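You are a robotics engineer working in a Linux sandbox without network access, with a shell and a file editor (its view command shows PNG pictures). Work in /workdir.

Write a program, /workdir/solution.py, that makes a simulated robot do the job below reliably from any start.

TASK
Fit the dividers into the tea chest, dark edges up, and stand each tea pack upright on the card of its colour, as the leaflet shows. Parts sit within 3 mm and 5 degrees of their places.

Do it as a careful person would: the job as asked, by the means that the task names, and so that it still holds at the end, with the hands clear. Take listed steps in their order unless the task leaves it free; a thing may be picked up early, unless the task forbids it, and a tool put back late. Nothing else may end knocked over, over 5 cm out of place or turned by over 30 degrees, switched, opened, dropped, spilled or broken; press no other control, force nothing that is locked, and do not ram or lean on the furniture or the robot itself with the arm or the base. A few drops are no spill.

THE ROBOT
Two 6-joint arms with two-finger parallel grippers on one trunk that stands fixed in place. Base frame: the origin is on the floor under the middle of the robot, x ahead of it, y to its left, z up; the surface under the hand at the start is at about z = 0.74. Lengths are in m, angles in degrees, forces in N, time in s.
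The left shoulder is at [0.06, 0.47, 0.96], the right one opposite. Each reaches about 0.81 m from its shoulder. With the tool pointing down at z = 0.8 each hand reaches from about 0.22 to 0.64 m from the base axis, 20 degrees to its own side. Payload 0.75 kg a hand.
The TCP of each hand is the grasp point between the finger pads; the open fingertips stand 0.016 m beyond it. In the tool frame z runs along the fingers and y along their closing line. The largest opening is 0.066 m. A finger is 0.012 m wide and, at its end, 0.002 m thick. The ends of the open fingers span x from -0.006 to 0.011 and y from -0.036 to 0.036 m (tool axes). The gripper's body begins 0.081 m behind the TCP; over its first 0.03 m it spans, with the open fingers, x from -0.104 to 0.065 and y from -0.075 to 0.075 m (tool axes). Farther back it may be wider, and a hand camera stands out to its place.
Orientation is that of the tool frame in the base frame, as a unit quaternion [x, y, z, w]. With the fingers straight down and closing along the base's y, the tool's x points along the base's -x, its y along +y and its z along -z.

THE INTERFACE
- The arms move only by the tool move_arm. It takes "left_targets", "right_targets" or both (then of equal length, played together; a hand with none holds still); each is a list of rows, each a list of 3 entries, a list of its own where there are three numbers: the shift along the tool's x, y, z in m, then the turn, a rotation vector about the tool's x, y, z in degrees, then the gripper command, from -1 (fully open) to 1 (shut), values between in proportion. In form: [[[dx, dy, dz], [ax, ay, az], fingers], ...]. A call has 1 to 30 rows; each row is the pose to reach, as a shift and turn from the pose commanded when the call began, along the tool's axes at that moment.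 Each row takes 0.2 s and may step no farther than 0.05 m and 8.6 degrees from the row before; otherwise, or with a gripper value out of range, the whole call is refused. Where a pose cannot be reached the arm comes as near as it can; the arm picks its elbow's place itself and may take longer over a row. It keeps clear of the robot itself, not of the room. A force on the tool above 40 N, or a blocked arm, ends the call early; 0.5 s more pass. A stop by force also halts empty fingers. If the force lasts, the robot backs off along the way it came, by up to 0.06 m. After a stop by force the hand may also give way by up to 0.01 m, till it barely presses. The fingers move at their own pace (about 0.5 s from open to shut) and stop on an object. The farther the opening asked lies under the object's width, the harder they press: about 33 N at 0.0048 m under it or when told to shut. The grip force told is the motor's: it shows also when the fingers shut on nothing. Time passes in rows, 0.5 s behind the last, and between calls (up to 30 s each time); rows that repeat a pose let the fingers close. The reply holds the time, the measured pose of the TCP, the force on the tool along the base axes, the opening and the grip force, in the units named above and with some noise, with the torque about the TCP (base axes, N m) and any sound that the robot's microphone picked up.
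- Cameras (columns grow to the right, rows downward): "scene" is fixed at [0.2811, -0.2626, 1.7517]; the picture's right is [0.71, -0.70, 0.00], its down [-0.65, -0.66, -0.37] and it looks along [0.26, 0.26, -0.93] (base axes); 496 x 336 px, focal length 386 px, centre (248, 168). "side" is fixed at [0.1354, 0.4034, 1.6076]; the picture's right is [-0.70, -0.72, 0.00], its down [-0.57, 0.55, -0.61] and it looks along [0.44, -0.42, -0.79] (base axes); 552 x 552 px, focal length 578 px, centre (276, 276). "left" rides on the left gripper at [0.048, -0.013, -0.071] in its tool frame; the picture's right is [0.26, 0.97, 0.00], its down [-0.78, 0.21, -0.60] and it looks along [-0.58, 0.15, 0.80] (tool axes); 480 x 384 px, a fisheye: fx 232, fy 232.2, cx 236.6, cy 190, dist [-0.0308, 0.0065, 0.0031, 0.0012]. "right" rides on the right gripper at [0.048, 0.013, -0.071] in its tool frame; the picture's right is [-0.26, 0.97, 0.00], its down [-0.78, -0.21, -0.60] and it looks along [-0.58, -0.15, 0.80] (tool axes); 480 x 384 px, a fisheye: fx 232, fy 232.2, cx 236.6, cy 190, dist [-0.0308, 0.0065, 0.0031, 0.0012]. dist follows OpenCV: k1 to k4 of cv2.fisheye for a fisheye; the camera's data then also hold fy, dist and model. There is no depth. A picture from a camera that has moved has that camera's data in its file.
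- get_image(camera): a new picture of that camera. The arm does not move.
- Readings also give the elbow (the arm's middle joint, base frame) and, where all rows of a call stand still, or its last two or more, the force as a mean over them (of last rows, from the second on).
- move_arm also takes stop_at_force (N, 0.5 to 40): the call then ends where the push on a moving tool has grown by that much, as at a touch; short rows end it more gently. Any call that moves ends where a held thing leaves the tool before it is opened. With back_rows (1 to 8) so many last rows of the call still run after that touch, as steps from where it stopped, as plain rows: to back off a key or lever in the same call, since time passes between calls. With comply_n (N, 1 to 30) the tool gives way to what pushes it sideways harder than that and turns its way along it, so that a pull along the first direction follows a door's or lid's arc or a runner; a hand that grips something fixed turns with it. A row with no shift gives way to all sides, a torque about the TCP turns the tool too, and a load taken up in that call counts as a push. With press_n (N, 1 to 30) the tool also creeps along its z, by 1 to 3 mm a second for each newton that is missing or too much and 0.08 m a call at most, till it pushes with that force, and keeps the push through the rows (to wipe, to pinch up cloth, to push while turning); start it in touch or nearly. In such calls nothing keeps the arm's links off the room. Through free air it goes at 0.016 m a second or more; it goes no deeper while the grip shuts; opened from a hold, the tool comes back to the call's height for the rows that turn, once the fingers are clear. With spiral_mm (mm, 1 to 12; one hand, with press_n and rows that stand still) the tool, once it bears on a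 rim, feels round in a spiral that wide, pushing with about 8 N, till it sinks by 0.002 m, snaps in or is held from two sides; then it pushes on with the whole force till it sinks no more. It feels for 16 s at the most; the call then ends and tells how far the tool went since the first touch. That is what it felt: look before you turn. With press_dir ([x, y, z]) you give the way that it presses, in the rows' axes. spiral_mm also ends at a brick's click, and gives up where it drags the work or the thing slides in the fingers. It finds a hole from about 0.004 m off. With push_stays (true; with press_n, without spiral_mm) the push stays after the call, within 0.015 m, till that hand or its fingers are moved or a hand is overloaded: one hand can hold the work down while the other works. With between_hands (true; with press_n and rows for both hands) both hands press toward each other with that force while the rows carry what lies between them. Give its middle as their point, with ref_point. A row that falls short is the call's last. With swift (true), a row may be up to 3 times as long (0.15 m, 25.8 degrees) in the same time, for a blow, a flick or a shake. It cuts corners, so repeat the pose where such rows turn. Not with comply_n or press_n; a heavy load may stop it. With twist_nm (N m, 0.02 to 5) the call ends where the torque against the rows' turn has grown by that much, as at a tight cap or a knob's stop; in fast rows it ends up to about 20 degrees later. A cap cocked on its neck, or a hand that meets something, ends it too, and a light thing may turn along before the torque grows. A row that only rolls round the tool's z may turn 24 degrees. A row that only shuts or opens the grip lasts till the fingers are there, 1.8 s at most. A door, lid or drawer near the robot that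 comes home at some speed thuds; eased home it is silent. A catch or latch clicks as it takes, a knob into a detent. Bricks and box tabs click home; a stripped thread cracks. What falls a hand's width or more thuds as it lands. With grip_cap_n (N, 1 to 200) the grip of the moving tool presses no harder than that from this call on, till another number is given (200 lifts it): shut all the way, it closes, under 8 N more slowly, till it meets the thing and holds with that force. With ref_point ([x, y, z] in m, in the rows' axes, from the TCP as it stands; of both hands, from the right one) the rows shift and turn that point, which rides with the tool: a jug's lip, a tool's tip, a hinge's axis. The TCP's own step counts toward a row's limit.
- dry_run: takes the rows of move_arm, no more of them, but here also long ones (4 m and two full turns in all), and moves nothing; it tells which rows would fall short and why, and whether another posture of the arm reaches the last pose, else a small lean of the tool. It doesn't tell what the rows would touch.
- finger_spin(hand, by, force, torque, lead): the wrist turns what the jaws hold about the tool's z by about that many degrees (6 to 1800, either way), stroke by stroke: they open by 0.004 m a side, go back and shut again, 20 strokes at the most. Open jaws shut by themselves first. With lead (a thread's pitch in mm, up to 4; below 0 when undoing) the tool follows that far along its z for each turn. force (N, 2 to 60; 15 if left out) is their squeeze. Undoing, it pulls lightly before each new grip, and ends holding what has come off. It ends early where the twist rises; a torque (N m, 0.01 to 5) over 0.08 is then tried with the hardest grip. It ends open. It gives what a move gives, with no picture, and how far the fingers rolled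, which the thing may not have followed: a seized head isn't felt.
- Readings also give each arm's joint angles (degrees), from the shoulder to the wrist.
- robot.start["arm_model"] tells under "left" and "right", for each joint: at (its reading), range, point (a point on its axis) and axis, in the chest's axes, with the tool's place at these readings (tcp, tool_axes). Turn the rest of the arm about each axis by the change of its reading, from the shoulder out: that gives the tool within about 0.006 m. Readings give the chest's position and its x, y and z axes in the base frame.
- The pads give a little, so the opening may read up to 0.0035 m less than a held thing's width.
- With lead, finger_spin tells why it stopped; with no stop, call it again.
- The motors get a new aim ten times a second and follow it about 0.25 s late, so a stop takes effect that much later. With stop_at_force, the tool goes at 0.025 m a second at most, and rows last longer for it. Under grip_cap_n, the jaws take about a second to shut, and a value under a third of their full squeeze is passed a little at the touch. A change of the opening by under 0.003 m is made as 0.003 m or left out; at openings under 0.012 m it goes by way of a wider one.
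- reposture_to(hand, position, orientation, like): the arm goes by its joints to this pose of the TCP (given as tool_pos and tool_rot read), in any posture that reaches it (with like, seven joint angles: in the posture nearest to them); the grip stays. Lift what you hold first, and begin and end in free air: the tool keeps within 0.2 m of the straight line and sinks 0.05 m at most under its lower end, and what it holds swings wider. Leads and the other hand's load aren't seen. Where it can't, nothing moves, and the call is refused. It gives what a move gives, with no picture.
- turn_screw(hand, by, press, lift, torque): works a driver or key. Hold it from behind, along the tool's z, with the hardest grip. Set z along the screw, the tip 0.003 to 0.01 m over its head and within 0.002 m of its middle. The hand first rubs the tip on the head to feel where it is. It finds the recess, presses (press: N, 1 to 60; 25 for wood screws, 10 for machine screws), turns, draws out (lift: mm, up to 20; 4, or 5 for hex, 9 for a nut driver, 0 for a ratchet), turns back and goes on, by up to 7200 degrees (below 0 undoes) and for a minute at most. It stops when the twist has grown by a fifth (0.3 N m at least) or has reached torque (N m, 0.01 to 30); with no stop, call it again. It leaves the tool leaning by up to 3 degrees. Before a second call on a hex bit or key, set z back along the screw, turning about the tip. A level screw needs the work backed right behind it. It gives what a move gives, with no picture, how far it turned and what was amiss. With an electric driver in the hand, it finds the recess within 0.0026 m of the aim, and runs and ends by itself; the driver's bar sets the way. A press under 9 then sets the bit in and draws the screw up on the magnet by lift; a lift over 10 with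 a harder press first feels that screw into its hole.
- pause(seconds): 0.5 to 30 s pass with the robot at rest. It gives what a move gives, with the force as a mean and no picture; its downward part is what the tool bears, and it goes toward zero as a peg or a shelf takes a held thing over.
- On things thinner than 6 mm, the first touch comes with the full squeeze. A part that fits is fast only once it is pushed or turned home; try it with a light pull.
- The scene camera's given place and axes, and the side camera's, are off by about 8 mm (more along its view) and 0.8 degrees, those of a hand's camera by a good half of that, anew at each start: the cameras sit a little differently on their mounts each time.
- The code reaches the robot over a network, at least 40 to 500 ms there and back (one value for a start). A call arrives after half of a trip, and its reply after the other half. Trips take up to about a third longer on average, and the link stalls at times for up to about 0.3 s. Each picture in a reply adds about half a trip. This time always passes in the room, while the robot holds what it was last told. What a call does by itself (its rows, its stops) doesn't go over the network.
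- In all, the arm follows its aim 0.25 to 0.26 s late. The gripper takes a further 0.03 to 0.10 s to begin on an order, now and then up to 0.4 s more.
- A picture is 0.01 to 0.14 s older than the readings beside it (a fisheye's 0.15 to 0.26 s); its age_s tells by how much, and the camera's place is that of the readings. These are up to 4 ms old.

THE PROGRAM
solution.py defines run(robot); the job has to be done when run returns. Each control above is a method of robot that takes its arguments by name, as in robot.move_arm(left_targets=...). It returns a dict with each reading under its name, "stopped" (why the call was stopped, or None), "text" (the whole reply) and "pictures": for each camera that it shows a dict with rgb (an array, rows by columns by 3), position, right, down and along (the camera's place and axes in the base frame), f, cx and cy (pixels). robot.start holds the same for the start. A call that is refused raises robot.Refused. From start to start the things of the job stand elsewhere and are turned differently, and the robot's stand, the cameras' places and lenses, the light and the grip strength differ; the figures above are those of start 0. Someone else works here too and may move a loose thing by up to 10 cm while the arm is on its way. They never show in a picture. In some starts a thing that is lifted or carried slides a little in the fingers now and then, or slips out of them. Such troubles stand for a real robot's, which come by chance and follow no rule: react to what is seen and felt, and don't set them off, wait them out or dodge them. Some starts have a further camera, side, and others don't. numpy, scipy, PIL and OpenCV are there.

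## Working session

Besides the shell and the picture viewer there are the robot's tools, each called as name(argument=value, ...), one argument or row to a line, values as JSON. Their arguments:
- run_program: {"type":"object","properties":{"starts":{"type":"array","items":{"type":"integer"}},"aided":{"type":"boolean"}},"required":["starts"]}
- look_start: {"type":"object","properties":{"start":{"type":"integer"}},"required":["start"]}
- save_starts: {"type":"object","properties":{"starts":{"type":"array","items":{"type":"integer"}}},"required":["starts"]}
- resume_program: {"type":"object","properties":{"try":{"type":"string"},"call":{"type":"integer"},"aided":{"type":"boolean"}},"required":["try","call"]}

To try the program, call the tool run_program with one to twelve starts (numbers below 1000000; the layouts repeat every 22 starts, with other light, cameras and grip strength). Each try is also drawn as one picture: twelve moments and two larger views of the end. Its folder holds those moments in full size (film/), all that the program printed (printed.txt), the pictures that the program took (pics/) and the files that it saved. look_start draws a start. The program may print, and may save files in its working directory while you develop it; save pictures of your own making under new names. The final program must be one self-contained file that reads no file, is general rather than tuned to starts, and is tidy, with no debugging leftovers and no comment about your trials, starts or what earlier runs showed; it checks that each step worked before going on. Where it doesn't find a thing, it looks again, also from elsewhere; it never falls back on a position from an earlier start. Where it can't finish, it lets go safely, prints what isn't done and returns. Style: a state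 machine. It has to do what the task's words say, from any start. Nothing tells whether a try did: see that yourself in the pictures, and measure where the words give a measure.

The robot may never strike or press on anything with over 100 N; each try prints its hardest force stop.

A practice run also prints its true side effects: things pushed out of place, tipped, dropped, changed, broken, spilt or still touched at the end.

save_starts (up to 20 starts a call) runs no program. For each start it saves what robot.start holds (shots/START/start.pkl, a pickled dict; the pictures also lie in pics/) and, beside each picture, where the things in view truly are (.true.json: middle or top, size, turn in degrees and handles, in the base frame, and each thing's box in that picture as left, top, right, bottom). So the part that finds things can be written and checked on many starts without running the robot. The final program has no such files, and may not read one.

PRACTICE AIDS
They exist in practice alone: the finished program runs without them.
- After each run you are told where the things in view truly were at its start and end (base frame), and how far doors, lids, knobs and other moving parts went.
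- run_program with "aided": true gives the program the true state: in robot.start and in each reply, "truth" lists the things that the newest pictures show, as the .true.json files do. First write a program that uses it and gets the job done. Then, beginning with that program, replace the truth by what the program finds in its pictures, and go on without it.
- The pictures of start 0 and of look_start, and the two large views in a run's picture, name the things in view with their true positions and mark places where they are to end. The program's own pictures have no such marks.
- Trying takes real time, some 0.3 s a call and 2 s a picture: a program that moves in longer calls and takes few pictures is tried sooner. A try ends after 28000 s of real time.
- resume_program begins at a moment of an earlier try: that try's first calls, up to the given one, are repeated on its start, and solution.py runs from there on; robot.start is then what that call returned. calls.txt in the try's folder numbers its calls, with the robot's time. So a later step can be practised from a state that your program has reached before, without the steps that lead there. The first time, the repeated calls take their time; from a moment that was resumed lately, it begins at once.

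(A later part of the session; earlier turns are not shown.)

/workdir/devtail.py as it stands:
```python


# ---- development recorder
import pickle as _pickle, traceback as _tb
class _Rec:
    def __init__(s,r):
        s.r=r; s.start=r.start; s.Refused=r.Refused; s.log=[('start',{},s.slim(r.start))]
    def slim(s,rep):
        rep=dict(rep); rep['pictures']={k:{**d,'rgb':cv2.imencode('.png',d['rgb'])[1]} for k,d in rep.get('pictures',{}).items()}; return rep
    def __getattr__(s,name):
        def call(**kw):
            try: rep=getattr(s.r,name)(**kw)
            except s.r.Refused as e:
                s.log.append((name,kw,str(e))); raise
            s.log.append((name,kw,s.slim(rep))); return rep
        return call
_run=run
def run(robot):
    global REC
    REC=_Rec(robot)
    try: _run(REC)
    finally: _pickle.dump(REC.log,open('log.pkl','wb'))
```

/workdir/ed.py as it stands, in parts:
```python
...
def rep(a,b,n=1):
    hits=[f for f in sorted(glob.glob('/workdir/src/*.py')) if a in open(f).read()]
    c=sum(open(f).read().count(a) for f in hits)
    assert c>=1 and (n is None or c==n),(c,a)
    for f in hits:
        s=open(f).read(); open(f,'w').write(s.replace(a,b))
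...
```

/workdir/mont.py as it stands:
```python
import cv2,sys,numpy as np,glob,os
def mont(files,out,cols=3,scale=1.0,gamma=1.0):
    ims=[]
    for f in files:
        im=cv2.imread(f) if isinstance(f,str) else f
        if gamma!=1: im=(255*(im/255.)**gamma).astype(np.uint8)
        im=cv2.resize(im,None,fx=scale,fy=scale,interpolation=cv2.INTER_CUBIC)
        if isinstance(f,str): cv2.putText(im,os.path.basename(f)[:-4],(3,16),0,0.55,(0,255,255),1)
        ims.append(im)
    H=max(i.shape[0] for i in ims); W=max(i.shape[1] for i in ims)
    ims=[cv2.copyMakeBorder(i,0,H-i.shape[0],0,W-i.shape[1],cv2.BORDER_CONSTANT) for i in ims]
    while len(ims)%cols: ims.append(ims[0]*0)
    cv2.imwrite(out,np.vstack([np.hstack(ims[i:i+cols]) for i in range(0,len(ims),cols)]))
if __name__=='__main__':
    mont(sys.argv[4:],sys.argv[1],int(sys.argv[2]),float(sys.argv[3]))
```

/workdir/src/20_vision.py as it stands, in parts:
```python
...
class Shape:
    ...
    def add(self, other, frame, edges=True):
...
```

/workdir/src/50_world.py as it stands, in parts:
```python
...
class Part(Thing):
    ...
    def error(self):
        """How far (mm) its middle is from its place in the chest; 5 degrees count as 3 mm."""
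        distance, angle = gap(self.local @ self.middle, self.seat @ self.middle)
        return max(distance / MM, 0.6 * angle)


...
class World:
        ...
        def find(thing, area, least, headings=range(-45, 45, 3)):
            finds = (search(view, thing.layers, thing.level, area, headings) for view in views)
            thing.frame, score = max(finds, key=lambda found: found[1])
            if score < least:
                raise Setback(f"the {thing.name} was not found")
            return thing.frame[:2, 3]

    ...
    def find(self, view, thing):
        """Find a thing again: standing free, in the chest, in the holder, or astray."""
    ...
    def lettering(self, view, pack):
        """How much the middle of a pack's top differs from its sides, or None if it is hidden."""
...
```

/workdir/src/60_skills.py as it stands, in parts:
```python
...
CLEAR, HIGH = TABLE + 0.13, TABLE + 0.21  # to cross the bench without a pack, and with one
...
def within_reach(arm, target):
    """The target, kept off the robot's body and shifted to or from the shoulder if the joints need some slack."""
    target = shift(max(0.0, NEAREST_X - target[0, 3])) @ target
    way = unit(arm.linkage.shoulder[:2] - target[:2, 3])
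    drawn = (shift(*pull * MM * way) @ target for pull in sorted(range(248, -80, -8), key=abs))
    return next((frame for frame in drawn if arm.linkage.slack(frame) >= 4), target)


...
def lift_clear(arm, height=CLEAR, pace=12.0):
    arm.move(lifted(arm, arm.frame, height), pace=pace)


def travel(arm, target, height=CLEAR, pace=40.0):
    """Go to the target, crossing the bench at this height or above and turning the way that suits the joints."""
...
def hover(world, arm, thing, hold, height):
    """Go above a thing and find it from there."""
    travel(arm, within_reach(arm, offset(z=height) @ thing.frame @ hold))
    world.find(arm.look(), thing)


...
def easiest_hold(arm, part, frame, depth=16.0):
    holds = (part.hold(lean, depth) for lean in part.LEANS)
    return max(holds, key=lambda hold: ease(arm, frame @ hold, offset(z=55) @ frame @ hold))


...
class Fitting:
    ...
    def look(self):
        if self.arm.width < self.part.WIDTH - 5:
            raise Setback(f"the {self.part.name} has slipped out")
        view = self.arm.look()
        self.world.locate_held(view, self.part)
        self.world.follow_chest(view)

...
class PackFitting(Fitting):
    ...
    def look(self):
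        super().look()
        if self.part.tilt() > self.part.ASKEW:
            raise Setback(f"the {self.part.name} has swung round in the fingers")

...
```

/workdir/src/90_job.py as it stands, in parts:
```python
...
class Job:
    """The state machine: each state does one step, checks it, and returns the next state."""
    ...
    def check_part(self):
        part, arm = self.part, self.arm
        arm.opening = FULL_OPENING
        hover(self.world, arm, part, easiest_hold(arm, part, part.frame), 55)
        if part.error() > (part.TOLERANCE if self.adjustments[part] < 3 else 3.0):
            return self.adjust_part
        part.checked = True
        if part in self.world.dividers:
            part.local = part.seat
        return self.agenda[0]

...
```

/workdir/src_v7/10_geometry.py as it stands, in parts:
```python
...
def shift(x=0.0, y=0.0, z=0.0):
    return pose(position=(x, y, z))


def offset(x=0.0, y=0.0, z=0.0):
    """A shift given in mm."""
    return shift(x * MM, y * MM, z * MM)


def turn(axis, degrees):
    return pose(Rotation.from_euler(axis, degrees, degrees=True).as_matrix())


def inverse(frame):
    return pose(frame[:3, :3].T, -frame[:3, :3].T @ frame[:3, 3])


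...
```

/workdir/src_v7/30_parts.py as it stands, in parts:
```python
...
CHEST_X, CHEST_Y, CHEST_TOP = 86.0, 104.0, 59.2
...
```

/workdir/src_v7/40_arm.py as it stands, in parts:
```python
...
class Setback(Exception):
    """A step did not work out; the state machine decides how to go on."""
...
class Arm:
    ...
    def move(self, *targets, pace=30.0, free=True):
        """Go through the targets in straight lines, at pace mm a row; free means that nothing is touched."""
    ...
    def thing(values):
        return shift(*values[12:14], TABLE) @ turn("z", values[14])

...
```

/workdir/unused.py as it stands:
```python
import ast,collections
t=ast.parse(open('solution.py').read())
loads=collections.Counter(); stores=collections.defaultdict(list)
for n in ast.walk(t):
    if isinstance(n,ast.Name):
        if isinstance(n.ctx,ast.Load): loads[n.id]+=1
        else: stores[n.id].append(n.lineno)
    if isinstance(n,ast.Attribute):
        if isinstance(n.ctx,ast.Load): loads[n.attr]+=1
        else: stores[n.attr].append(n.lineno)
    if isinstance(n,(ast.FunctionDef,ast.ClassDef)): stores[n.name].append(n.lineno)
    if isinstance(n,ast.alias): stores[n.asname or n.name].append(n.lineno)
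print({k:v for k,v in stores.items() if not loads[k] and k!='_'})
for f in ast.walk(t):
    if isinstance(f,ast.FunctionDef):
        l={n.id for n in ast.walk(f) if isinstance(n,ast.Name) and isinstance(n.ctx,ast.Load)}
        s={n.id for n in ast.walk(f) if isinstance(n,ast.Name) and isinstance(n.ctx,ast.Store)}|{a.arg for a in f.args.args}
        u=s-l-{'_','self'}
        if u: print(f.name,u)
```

```bash
cd /workdir && cat > /tmp/p.py <<'E'
from ed import *
rep('''    """Go above a thing and find it from there."""
    travel(arm, within_reach(arm, offset(z=height) @ thing.frame @ hold))
    world.find(arm.look(), thing)
''','''    """Go above a thing and find it from there; returns that view."""
    travel(arm, within_reach(arm, offset(z=height) @ thing.frame @ hold))
    view = arm.look()
    world.find(view, thing)
    return view
''')
rep('''        hover(self.world, arm, part, easiest_hold(arm, part, part.frame), 55)
        if part.error() > (part.TOLERANCE if self.adjustments[part] < 3 else 3.0):
            return self.adjust_part
        part.checked = True
        if part in self.world.dividers:
            part.local = part.seat
''','''        view = hover(self.world, arm, part, easiest_hold(arm, part, part.frame), 55)
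        if part.error() > (part.TOLERANCE if self.adjustments[part] < 3 else 3.0):
            return self.adjust_part
        if part in self.world.dividers:
            part.local = part.seat
        elif part.astray and (self.world.lettering(view, part) or 1.0) < 0.2:
            raise Setback(f"the {part.name} stands on its head")
        part.checked = True
''')
E
python3 - < /tmp/p.py; cat > tail_swing.py <<'E'


def run(robot):
    """Dev: make packs swing in the fingers by dragging their foot over the chest's rim; also jolt the chest's belief."""
    job = Job(robot); w = job.world
    rng = np.random.default_rng(int(abs(robot.start["right_tool_pos"][0]) * 1e4))
    real, seen = job.fit_part, set()
    picks = {int(rng.integers(0, 4)): 1, int(rng.integers(4, 8)): -1}; m = int(rng.integers(3, 8))

    def fit_part():
        part, arm = job.part, job.arm
        if part in w.packs and part not in seen:
            seen.add(part); k = w.packs.index(part)
            if k in picks:
                s = picks[k]; far = rng.uniform(25, 45)
                base = w.chest.frame @ (offset(-CHEST_X - 32, -50) if s > 0 else offset(CHEST_X + 32, -50))
                T = [base @ offset(s * d, 0, 30) @ inverse(part.local) for d in (-6, far)]
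                travel(arm, T[0], HIGH); arm.move(T[1], pace=4.0, free=False); arm.move(offset(-s * 8) @ arm.frame, free=False); lift_clear(arm, HIGH)
                print("swing", part.name, s, [t["tilt"] for t in robot.get_image(camera="right")["truth"] if t["name"].startswith(part.colour + " tea")])
            elif k == m:
                a = rng.uniform(0, 6.28); d = 0.09 * np.array([np.cos(a), np.sin(a)]); w.chest.frame = shift(*d) @ w.chest.frame @ turn("z", rng.uniform(-12, 12)); print("jolt", d.round(3))
        return real()
    job.fit_part = fit_part
    job.run()
    print("tilts", [t["tilt"] for t in robot.get_image(camera="scene")["truth"] if "tea pack" in t["name"]])
E
cat src/90_job.py tail_swing.py > /tmp/e.py; ./build.sh dev /tmp/e.py
```

```text
1939 solution.py
```

run_program(
  starts=[0,3,4,8,9,10],
  aided=true,
)

```text
start 0: the program ran to its end; ended at 797 s after 502 calls; force stops 0; side effects: none; picture: runs/048_start0/film.png
truly, at the start (base frame, m): long divider middle [0.591, 0.281, 0.773], turned -82.0 degrees; short divider middle [0.413, 0.256, 0.773], turned -82.0 degrees; short divider middle [0.472, 0.265, 0.773], turned -82.0 degrees; short divider middle [0.531, 0.273, 0.773], turned -82.0 degrees; black tea pack middle [0.608, -0.383, 0.785], turned -82.0 degrees; blue tea pack middle [0.486, -0.233, 0.785], turned -86.0 degrees; green tea pack middle [0.699, -0.289, 0.785], turned -86.0 degrees; yellow tea pack middle [0.507, -0.396, 0.785], turned -83.0 degrees; red tea pack middle [0.587, -0.22, 0.785], turned -85.0 degrees; orange tea pack middle [0.688, -0.207, 0.785], turned -84.0 degrees; purple tea pack middle [0.497, -0.315, 0.785], turned -81.0 degrees; white tea pack middle [0.618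, -0.302, 0.785], turned -94.0 degrees; divider holder middle [0.502, 0.269, 0.753], turned -82.0 degrees; divider tray middle [0.522, 0.271, 0.746], turned -82.0 degrees; tea chest middle [0.516, -0.015, 0.77], turned -83.0 degrees
truly, at the end (base frame, m): long divider middle [0.516, -0.016, 0.774], turned -86.0 degrees; short divider middle [0.512, 0.032, 0.774], turned 5.0 degrees; short divider middle [0.519, -0.064, 0.774], turned 5.0 degrees; short divider middle [0.516, -0.015, 0.774], turned 4.0 degrees; black tea pack middle [0.548, 0.059, 0.792], turned -85.0 degrees; blue tea pack middle [0.553, 0.012, 0.792], turned -85.0 degrees; green tea pack middle [0.558, -0.037, 0.792], turned -86.0 degrees; yellow tea pack middle [0.562, -0.086, 0.792], turned -86.0 degrees; red tea pack middle [0.471, 0.052, 0.792], turned -85.0 degrees; orange tea pack middle [0.475, 0.005, 0.792], turned -85.0 degrees; purple tea pack middle [0.479, -0.043, 0.792], turned -86.0 degrees; white tea pack middle [0.483, -0.091, 0.792], turned -86.0 degrees; breakfast tray middle [0.364, 0.742, 0.749], turned -83.0 degrees; cocoa drink box middle [0.319, -0.841, 0.757], turned 9.0 degrees; raisin box middle [0.443, -0.825, 0.75], turned 5.0 degrees
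swing yellow pack 1 [25]
swing purple pack -1 [28]
fit_part: the purple pack has swung round in the fingers
stand True [ 0.28 -0.24  0.74] 0.0 -3.207996873354749
stand_pack_up: the purple pack was put down for a new hold
tilts [0, 0, 0, 0, 0, 0, 0, 0]

start 3: the program ran to its end; ended at 956 s after 576 calls; force stops 0; side effects: none; picture: runs/048_start3/film.png
truly, at the start (base frame, m): long divider middle [0.55, 0.304, 0.773], turned -76.0 degrees; short divider middle [0.375, 0.26, 0.773], turned -76.0 degrees; short divider middle [0.433, 0.275, 0.773], turned -76.0 degrees; short divider middle [0.492, 0.289, 0.773], turned -76.0 degrees; black tea pack middle [0.645, -0.385, 0.785], turned -76.0 degrees; blue tea pack middle [0.51, -0.248, 0.785], turned -80.0 degrees; green tea pack middle [0.727, -0.282, 0.785], turned -80.0 degrees; yellow tea pack middle [0.546, -0.408, 0.785], turned -77.0 degrees; red tea pack middle [0.609, -0.225, 0.785], turned -79.0 degrees; orange tea pack middle [0.708, -0.202, 0.785], turned -78.0 degrees; purple tea pack middle [0.528, -0.328, 0.785], turned -75.0 degrees; white tea pack middle [0.627, -0.305, 0.785], turned -74.0 degrees; cocoa drink box middle [0.402, -0.869, 0.757], turned 15.0 degrees; raisin box middle [0.524, -0.841, 0.75], turned 11.0 degrees; divider holder middle [0.463, 0.282, 0.753], turned -76.0 degrees; divider tray middle [0.482, 0.287, 0.746], turned -76.0 degrees
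truly, at the end (base frame, m): long divider middle [0.515, -0.028, 0.774], turned -92.0 degrees; short divider middle [0.517, 0.019, 0.774], turned -2.0 degrees; short divider middle [0.513, -0.077, 0.774], turned -2.0 degrees; short divider middle [0.515, -0.028, 0.774], turned -2.0 degrees; black tea pack middle [0.556, 0.041, 0.792], turned -92.0 degrees; blue tea pack middle [0.555, -0.007, 0.792], turned -92.0 degrees; green tea pack middle [0.553, -0.055, 0.792], turned -93.0 degrees; yellow tea pack middle [0.549, -0.102, 0.792], turned -91.0 degrees; red tea pack middle [0.479, 0.043, 0.792], turned -92.0 degrees; orange tea pack middle [0.477, -0.004, 0.792], turned -92.0 degrees; purple tea pack middle [0.474, -0.051, 0.792], turned -92.0 degrees; white tea pack middle [0.473, -0.098, 0.792], turned -93.0 degrees; breakfast tray middle [0.293, 0.711, 0.749], turned -77.0 degrees; cocoa drink box middle [0.402, -0.869, 0.757], turned 15.0 degrees
swing green pack 1 [55]
fit_part: the green pack has swung round in the fingers
stand False [ 0.28 -0.44  0.74] 29.999999999999996 26.002504074754842
stand_pack_up: the green pack was put down for a new hold
swing purple pack -1 [23]
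check_part: the purple pack is not where it was
lettering purple pack 0.3812387
grip ((50, 180), 1) 12.09709411486491
stand True [ 0.28 -0.32  0.74] 180.0 25.878903520555237
stand_pack_up: the purple pack was put down for a new hold
pick_part: the right arm does not reach [ 0.28 -0.32  0.85]
lettering green pack 0.0076775285
grip ((40, 0), 1) 25.0
stand True [ 0.56 -0.36  0.74] 29.999999999999996 25.003274545358348
stand_pack_up: the green pack was put down for a new hold
tilts [0, 0, 0, 0, 0, 0, 0, 0]

start 4: the program ran to its end; ended at 894 s after 595 calls; force stops 0; side effects: none; picture: runs/048_start4/film.png
truly, at the start (base frame, m): long divider middle [0.58, 0.294, 0.773], turned -78.0 degrees; short divider middle [0.403, 0.258, 0.773], turned -78.0 degrees; short divider middle [0.462, 0.27, 0.773], turned -78.0 degrees; short divider middle [0.521, 0.282, 0.773], turned -78.0 degrees; black tea pack middle [0.628, -0.374, 0.785], turned -80.0 degrees; blue tea pack middle [0.501, -0.229, 0.785], turned -84.0 degrees; green tea pack middle [0.715, -0.277, 0.785], turned -84.0 degrees; yellow tea pack middle [0.528, -0.391, 0.785], turned -81.0 degrees; red tea pack middle [0.601, -0.213, 0.785], turned -83.0 degrees; orange tea pack middle [0.702, -0.196, 0.785], turned -82.0 degrees; purple tea pack middle [0.514, -0.31, 0.785], turned -79.0 degrees; white tea pack middle [0.615, -0.293, 0.785], turned -78.0 degrees; divider holder middle [0.492, 0.276, 0.753], turned -78.0 degrees; tea chest middle [0.522, -0.01, 0.77], turned -81.0 degrees; divider tray middle [0.511, 0.28, 0.746], turned -78.0 degrees; cocoa drink box middle [0.357, -0.844, 0.757], turned 11.0 degrees
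truly, at the end (base frame, m): long divider middle [0.52, -0.013, 0.774], turned -88.0 degrees; short divider middle [0.518, 0.034, 0.774], turned 2.0 degrees; short divider middle [0.521, -0.062, 0.774], turned 2.0 degrees; short divider middle [0.52, -0.013, 0.774], turned 2.0 degrees; black tea pack middle [0.557, 0.059, 0.792], turned -88.0 degrees; blue tea pack middle [0.559, 0.012, 0.792], turned -88.0 degrees; green tea pack middle [0.56, -0.035, 0.792], turned -88.0 degrees; yellow tea pack middle [0.561, -0.084, 0.792], turned -88.0 degrees; red tea pack middle [0.477, 0.056, 0.792], turned -88.0 degrees; orange tea pack middle [0.48, 0.01, 0.792], turned -87.0 degrees; purple tea pack middle [0.482, -0.038, 0.792], turned -88.0 degrees; white tea pack middle [0.483, -0.086, 0.792], turned -89.0 degrees; breakfast tray middle [0.34, 0.74, 0.749], turned -81.0 degrees; cocoa drink box middle [0.357, -0.844, 0.757], turned 11.0 degrees; raisin box middle [0.48, -0.823, 0.75], turned 7.0 degrees
pick_part: the right arm stopped: stopped in row 9 (right hand): the held thing left the tool; the commanded pose is now the measured one
swing yellow pack 1 [18]
fit_part: the yellow pack does not enter its compartment
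swing orange pack -1 [29]
fit_part: the orange pack has swung round in the fingers
stand True [ 0.28 -0.32  0.74] 0.0 26.39713236452833
stand_pack_up: the orange pack was put down for a new hold
jolt [-0.09   0.008]
tilts [0, 0, 0, 0, 0, 0, 0, 0]

start 8: the program ran to its end; ended at 1104 s after 597 calls; force stops 0; side effects: none; picture: runs/048_start8/film.png
truly, at the start (base frame, m): long divider middle [0.613, 0.272, 0.773], turned -93.0 degrees; short divider middle [0.433, 0.28, 0.773], turned -93.0 degrees; short divider middle [0.493, 0.278, 0.773], turned -93.0 degrees; short divider middle [0.553, 0.275, 0.773], turned -93.0 degrees; black tea pack middle [0.525, -0.371, 0.785], turned -91.0 degrees; blue tea pack middle [0.428, -0.204, 0.785], turned -95.0 degrees; green tea pack middle [0.63, -0.293, 0.785], turned -95.0 degrees; yellow tea pack middle [0.423, -0.368, 0.785], turned -92.0 degrees; red tea pack middle [0.53, -0.207, 0.785], turned -94.0 degrees; orange tea pack middle [0.632, -0.211, 0.785], turned -93.0 degrees; purple tea pack middle [0.426, -0.286, 0.785], turned -90.0 degrees; white tea pack middle [0.528, -0.289, 0.785], turned -89.0 degrees; tea chest middle [0.493, 0.007, 0.77], turned -92.0 degrees; tea tray middle [0.528, -0.289, 0.746], turned -92.0 degrees; divider holder middle [0.523, 0.276, 0.753], turned -93.0 degrees; divider tray middle [0.543, 0.275, 0.746], turned -93.0 degrees
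truly, at the end (base frame, m): long divider middle [0.486, 0.006, 0.774], turned -80.0 degrees; short divider middle [0.478, 0.053, 0.774], turned 10.0 degrees; short divider middle [0.495, -0.042, 0.774], turned 10.0 degrees; short divider middle [0.486, 0.005, 0.774], turned 10.0 degrees; black tea pack middle [0.513, 0.082, 0.792], turned -80.0 degrees; blue tea pack middle [0.522, 0.035, 0.792], turned -80.0 degrees; green tea pack middle [0.531, -0.013, 0.792], turned -80.0 degrees; yellow tea pack middle [0.538, -0.059, 0.792], turned -78.0 degrees; red tea pack middle [0.436, 0.07, 0.792], turned -79.0 degrees; orange tea pack middle [0.444, 0.022, 0.792], turned -80.0 degrees; purple tea pack middle [0.451, -0.025, 0.792], turned -79.0 degrees; white tea pack middle [0.461, -0.072, 0.792], turned -80.0 degrees; cocoa drink box middle [0.165, -0.777, 0.757], turned 0.0 degrees; raisin box middle [0.29, -0.781, 0.75], turned -4.0 degrees; cheese pack middle [0.405, -0.785, 0.75], turned -1.0 degrees; breakfast tray middle [0.465, 0.779, 0.749], turned -92.0 degrees
swing yellow pack 1 [50]
fit_part: the yellow pack has swung round in the fingers
stand True [ 0.28 -0.2   0.74] 89.99999999999999 24.83432985398433
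stand_pack_up: the yellow pack was put down for a new hold
swing white pack -1 [28]
fit_part: the chest is not to be seen
get_bearings: the chest is not to be seen
get_bearings: the chest is not to be seen
fit_part: the chest is not to be seen
stand True [ 0.28 -0.32  0.74] 29.999999999999996 26.92778637406134
stand_pack_up: the white pack was put down for a new hold
lettering white pack 0.49462137
grip ((0, 180), 1) 18.0
stand False [ 0.44 -0.36  0.74] -120.00000000000001 26.49883997439222
stand_pack_up: the white pack was put down for a new hold
lettering white pack 0.48787364
grip ((50, 180), 1) 25.5
stand True [ 0.28 -0.32  0.74] -120.00000000000001 25.028769471582414
stand_pack_up: the white pack was put down for a new hold
tilts [0, 0, 0, 0, 0, 0, 0, 0]

start 9: the program ran to its end; ended at 874 s after 491 calls; force stops 0; side effects: none; picture: runs/048_start9/film.png
truly, at the start (base frame, m): long divider middle [0.635, 0.322, 0.773], turned -94.0 degrees; short divider middle [0.455, 0.333, 0.773], turned -94.0 degrees; short divider middle [0.515, 0.329, 0.773], turned -94.0 degrees; short divider middle [0.575, 0.326, 0.773], turned -94.0 degrees; black tea pack middle [0.536, -0.364, 0.785], turned -92.0 degrees; blue tea pack middle [0.442, -0.195, 0.785], turned -96.0 degrees; green tea pack middle [0.642, -0.287, 0.785], turned -96.0 degrees; yellow tea pack middle [0.434, -0.359, 0.785], turned -93.0 degrees; red tea pack middle [0.544, -0.2, 0.785], turned -95.0 degrees; orange tea pack middle [0.646, -0.205, 0.785], turned -94.0 degrees; purple tea pack middle [0.438, -0.277, 0.785], turned -91.0 degrees; white tea pack middle [0.559, -0.303, 0.785], turned 85.0 degrees; divider holder middle [0.545, 0.328, 0.753], turned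 -94.0 degrees; divider tray middle [0.565, 0.326, 0.746], turned -94.0 degrees; tea chest middle [0.509, 0.015, 0.77], turned -93.0 degrees; tea tray middle [0.54, -0.282, 0.746], turned -93.0 degrees
truly, at the end (base frame, m): long divider middle [0.499, 0.012, 0.774], turned -78.0 degrees; short divider middle [0.489, 0.059, 0.774], turned 12.0 degrees; short divider middle [0.509, -0.035, 0.774], turned 12.0 degrees; short divider middle [0.499, 0.012, 0.774], turned 12.0 degrees; black tea pack middle [0.522, 0.092, 0.792], turned -77.0 degrees; blue tea pack middle [0.531, 0.044, 0.792], turned -77.0 degrees; green tea pack middle [0.543, -0.003, 0.792], turned -78.0 degrees; yellow tea pack middle [0.554, -0.049, 0.792], turned -78.0 degrees; red tea pack middle [0.447, 0.074, 0.792], turned -78.0 degrees; orange tea pack middle [0.457, 0.027, 0.792], turned -78.0 degrees; purple tea pack middle [0.467, -0.018, 0.792], turned -78.0 degrees; white tea pack middle [0.477, -0.065, 0.792], turned 102.0 degrees; cocoa drink box middle [0.171, -0.765, 0.757], turned -1.0 degrees; raisin box middle [0.296, -0.771, 0.75], turned -5.0 degrees; cheese pack middle [0.411, -0.777, 0.75], turned -2.0 degrees; breakfast tray middle [0.491, 0.786, 0.749], turned -93.0 degrees
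swing yellow pack 1 [17]
jolt [0.09  0.009]
swing orange pack -1 [29]
fit_part: the orange pack has swung round in the fingers
stand True [ 0.28 -0.32  0.74] 0.0 26.39736040242347
stand_pack_up: the orange pack was put down for a new hold
tilts [0, 0, 0, 0, 0, 0, 0, 0]

start 10: the program ran to its end; ended at 894 s after 573 calls; force stops 0; side effects: none; picture: runs/048_start10/film.png
truly, at the start (base frame, m): long divider middle [0.63, 0.312, 0.773], turned -87.0 degrees; short divider middle [0.45, 0.303, 0.773], turned -87.0 degrees; short divider middle [0.51, 0.306, 0.773], turned -87.0 degrees; short divider middle [0.57, 0.309, 0.773], turned -87.0 degrees; black tea pack middle [0.593, -0.363, 0.785], turned -86.0 degrees; blue tea pack middle [0.483, -0.204, 0.785], turned -90.0 degrees; green tea pack middle [0.691, -0.276, 0.785], turned -90.0 degrees; yellow tea pack middle [0.491, -0.368, 0.785], turned -87.0 degrees; red tea pack middle [0.585, -0.199, 0.785], turned -89.0 degrees; orange tea pack middle [0.687, -0.194, 0.785], turned -88.0 degrees; purple tea pack middle [0.487, -0.286, 0.785], turned -85.0 degrees; white tea pack middle [0.6, -0.274, 0.785], turned -102.0 degrees; cocoa drink box middle [0.269, -0.797, 0.757], turned 5.0 degrees; raisin box middle [0.394, -0.791, 0.75], turned 1.0 degrees; cheese pack middle [0.509, -0.785, 0.75], turned 4.0 degrees; tea chest middle [0.53, 0.012, 0.77], turned -87.0 degrees
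truly, at the end (base frame, m): long divider middle [0.525, 0.008, 0.774], turned -83.0 degrees; short divider middle [0.519, 0.056, 0.774], turned 7.0 degrees; short divider middle [0.532, -0.04, 0.774], turned 7.0 degrees; short divider middle [0.526, 0.009, 0.774], turned 7.0 degrees; black tea pack middle [0.555, 0.085, 0.792], turned -82.0 degrees; blue tea pack middle [0.562, 0.038, 0.792], turned -82.0 degrees; green tea pack middle [0.568, -0.011, 0.792], turned -83.0 degrees; yellow tea pack middle [0.574, -0.059, 0.792], turned -82.0 degrees; red tea pack middle [0.477, 0.074, 0.792], turned -82.0 degrees; orange tea pack middle [0.483, 0.028, 0.792], turned -83.0 degrees; purple tea pack middle [0.49, -0.02, 0.792], turned -83.0 degrees; white tea pack middle [0.496, -0.068, 0.792], turned -82.0 degrees; cocoa drink box middle [0.269, -0.797, 0.757], turned 5.0 degrees; raisin box middle [0.394, -0.791, 0.75], turned 1.0 degrees; breakfast tray middle [0.437, 0.778, 0.749], turned -87.0 degrees; cheese pack middle [0.509, -0.785, 0.75], turned 4.0 degrees
swing yellow pack 1 [43]
fit_part: the yellow pack has swung round in the fingers
stand True [ 0.36 -0.28  0.74] 59.99999999999999 25.449286953334884
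stand_pack_up: the yellow pack was put down for a new hold
jolt [-0.061  0.066]
swing purple pack -1 [26]
fit_part: the purple pack has swung round in the fingers
stand True [ 0.28 -0.32  0.74] 0.0 25.970498864588947
stand_pack_up: the purple pack was put down for a new hold
tilts [0, 0, 0, 0, 0, 0, 0, 0]
```

```bash
cd /workdir && python3 unused.py; cat build.sh; ./build.sh final; wc -l solution.py; awk 'length>120' solution.py | head; grep -n "DEV\|print(" solution.py
```

```text
{'_tb': [1921], '__getattr__': [1927], 'dev': [1066]}
holder_shape {'eye'}
tray_shape {'eye'}
slim {'s'}
#!/bin/bash
# build.sh final | build.sh dev [mainfile]
cd /workdir
if [ "$1" = final ]; then cat src/[1-9]*.py | grep -v "# DEV" > solution.py; else cat src/[1-8]*.py ${2:-src/9*.py} devtail.py > solution.py; fi
python3 -c "import ast;ast.parse(open('solution.py').read())" && wc -l solution.py
1887 solution.py
1887 solution.py
1593:                print(f"{state.__name__}: {setback}")
1881:                print(f"Not done: the {part.name} is not in its place.")
1883:            print(f"Not done: the {thing.name} is not back where it stood.")
```

```bash
cd /workdir && ls src && cat endcheck.py && cat pics.py
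```

```text
10_geometry.py
20_vision.py
30_parts.py
40_arm.py
50_world.py
60_skills.py
90_job.py
"""stdin: start: 4 divider yaws | 12 x,y pairs (mm) as the run prints them"""
import sys,numpy as np
np.set_printoptions(suppress=True,precision=1,linewidth=200)
C=np.array([(x,k*48) for x in(39,-39) for k in(1.5,.5,-.5,-1.5)]); A=[]
for line in sys.stdin:
    name,rest=line.split(':'); y,p=rest.split('|'); y=np.array(y.split(),float)+(90,0,0,0); p=np.array(p.split(),float).reshape(12,2)
    a=np.radians(y.mean()); R=np.array([[np.cos(a),np.sin(a)],[-np.sin(a),np.cos(a)]])
    e=(p[4:]-p[:4].mean(0))@R.T-C; A.append(e); print(name,np.linalg.norm(e,axis=1))
A=np.array(A); print('mean',A.mean(0).T,'sd',A.std(0).T,sep='\n')
"""pics.py RUN cols scale n n n: montage of the try's saved pictures"""
import sys,glob,cv2
from mont import mont
ims=[]
for a in sys.argv[4:]:
    f=glob.glob(f'/workdir/runs/{sys.argv[1]}/pics/{int(a):03d}_*.png')[0]
    im=cv2.resize(cv2.imread(f),(960,768),interpolation=cv2.INTER_CUBIC); cv2.putText(im,a,(5,25),0,0.8,(0,255,255),2); ims.append(im)
mont(ims,'/workdir/v/m.png',int(sys.argv[2]),float(sys.argv[3]))
```

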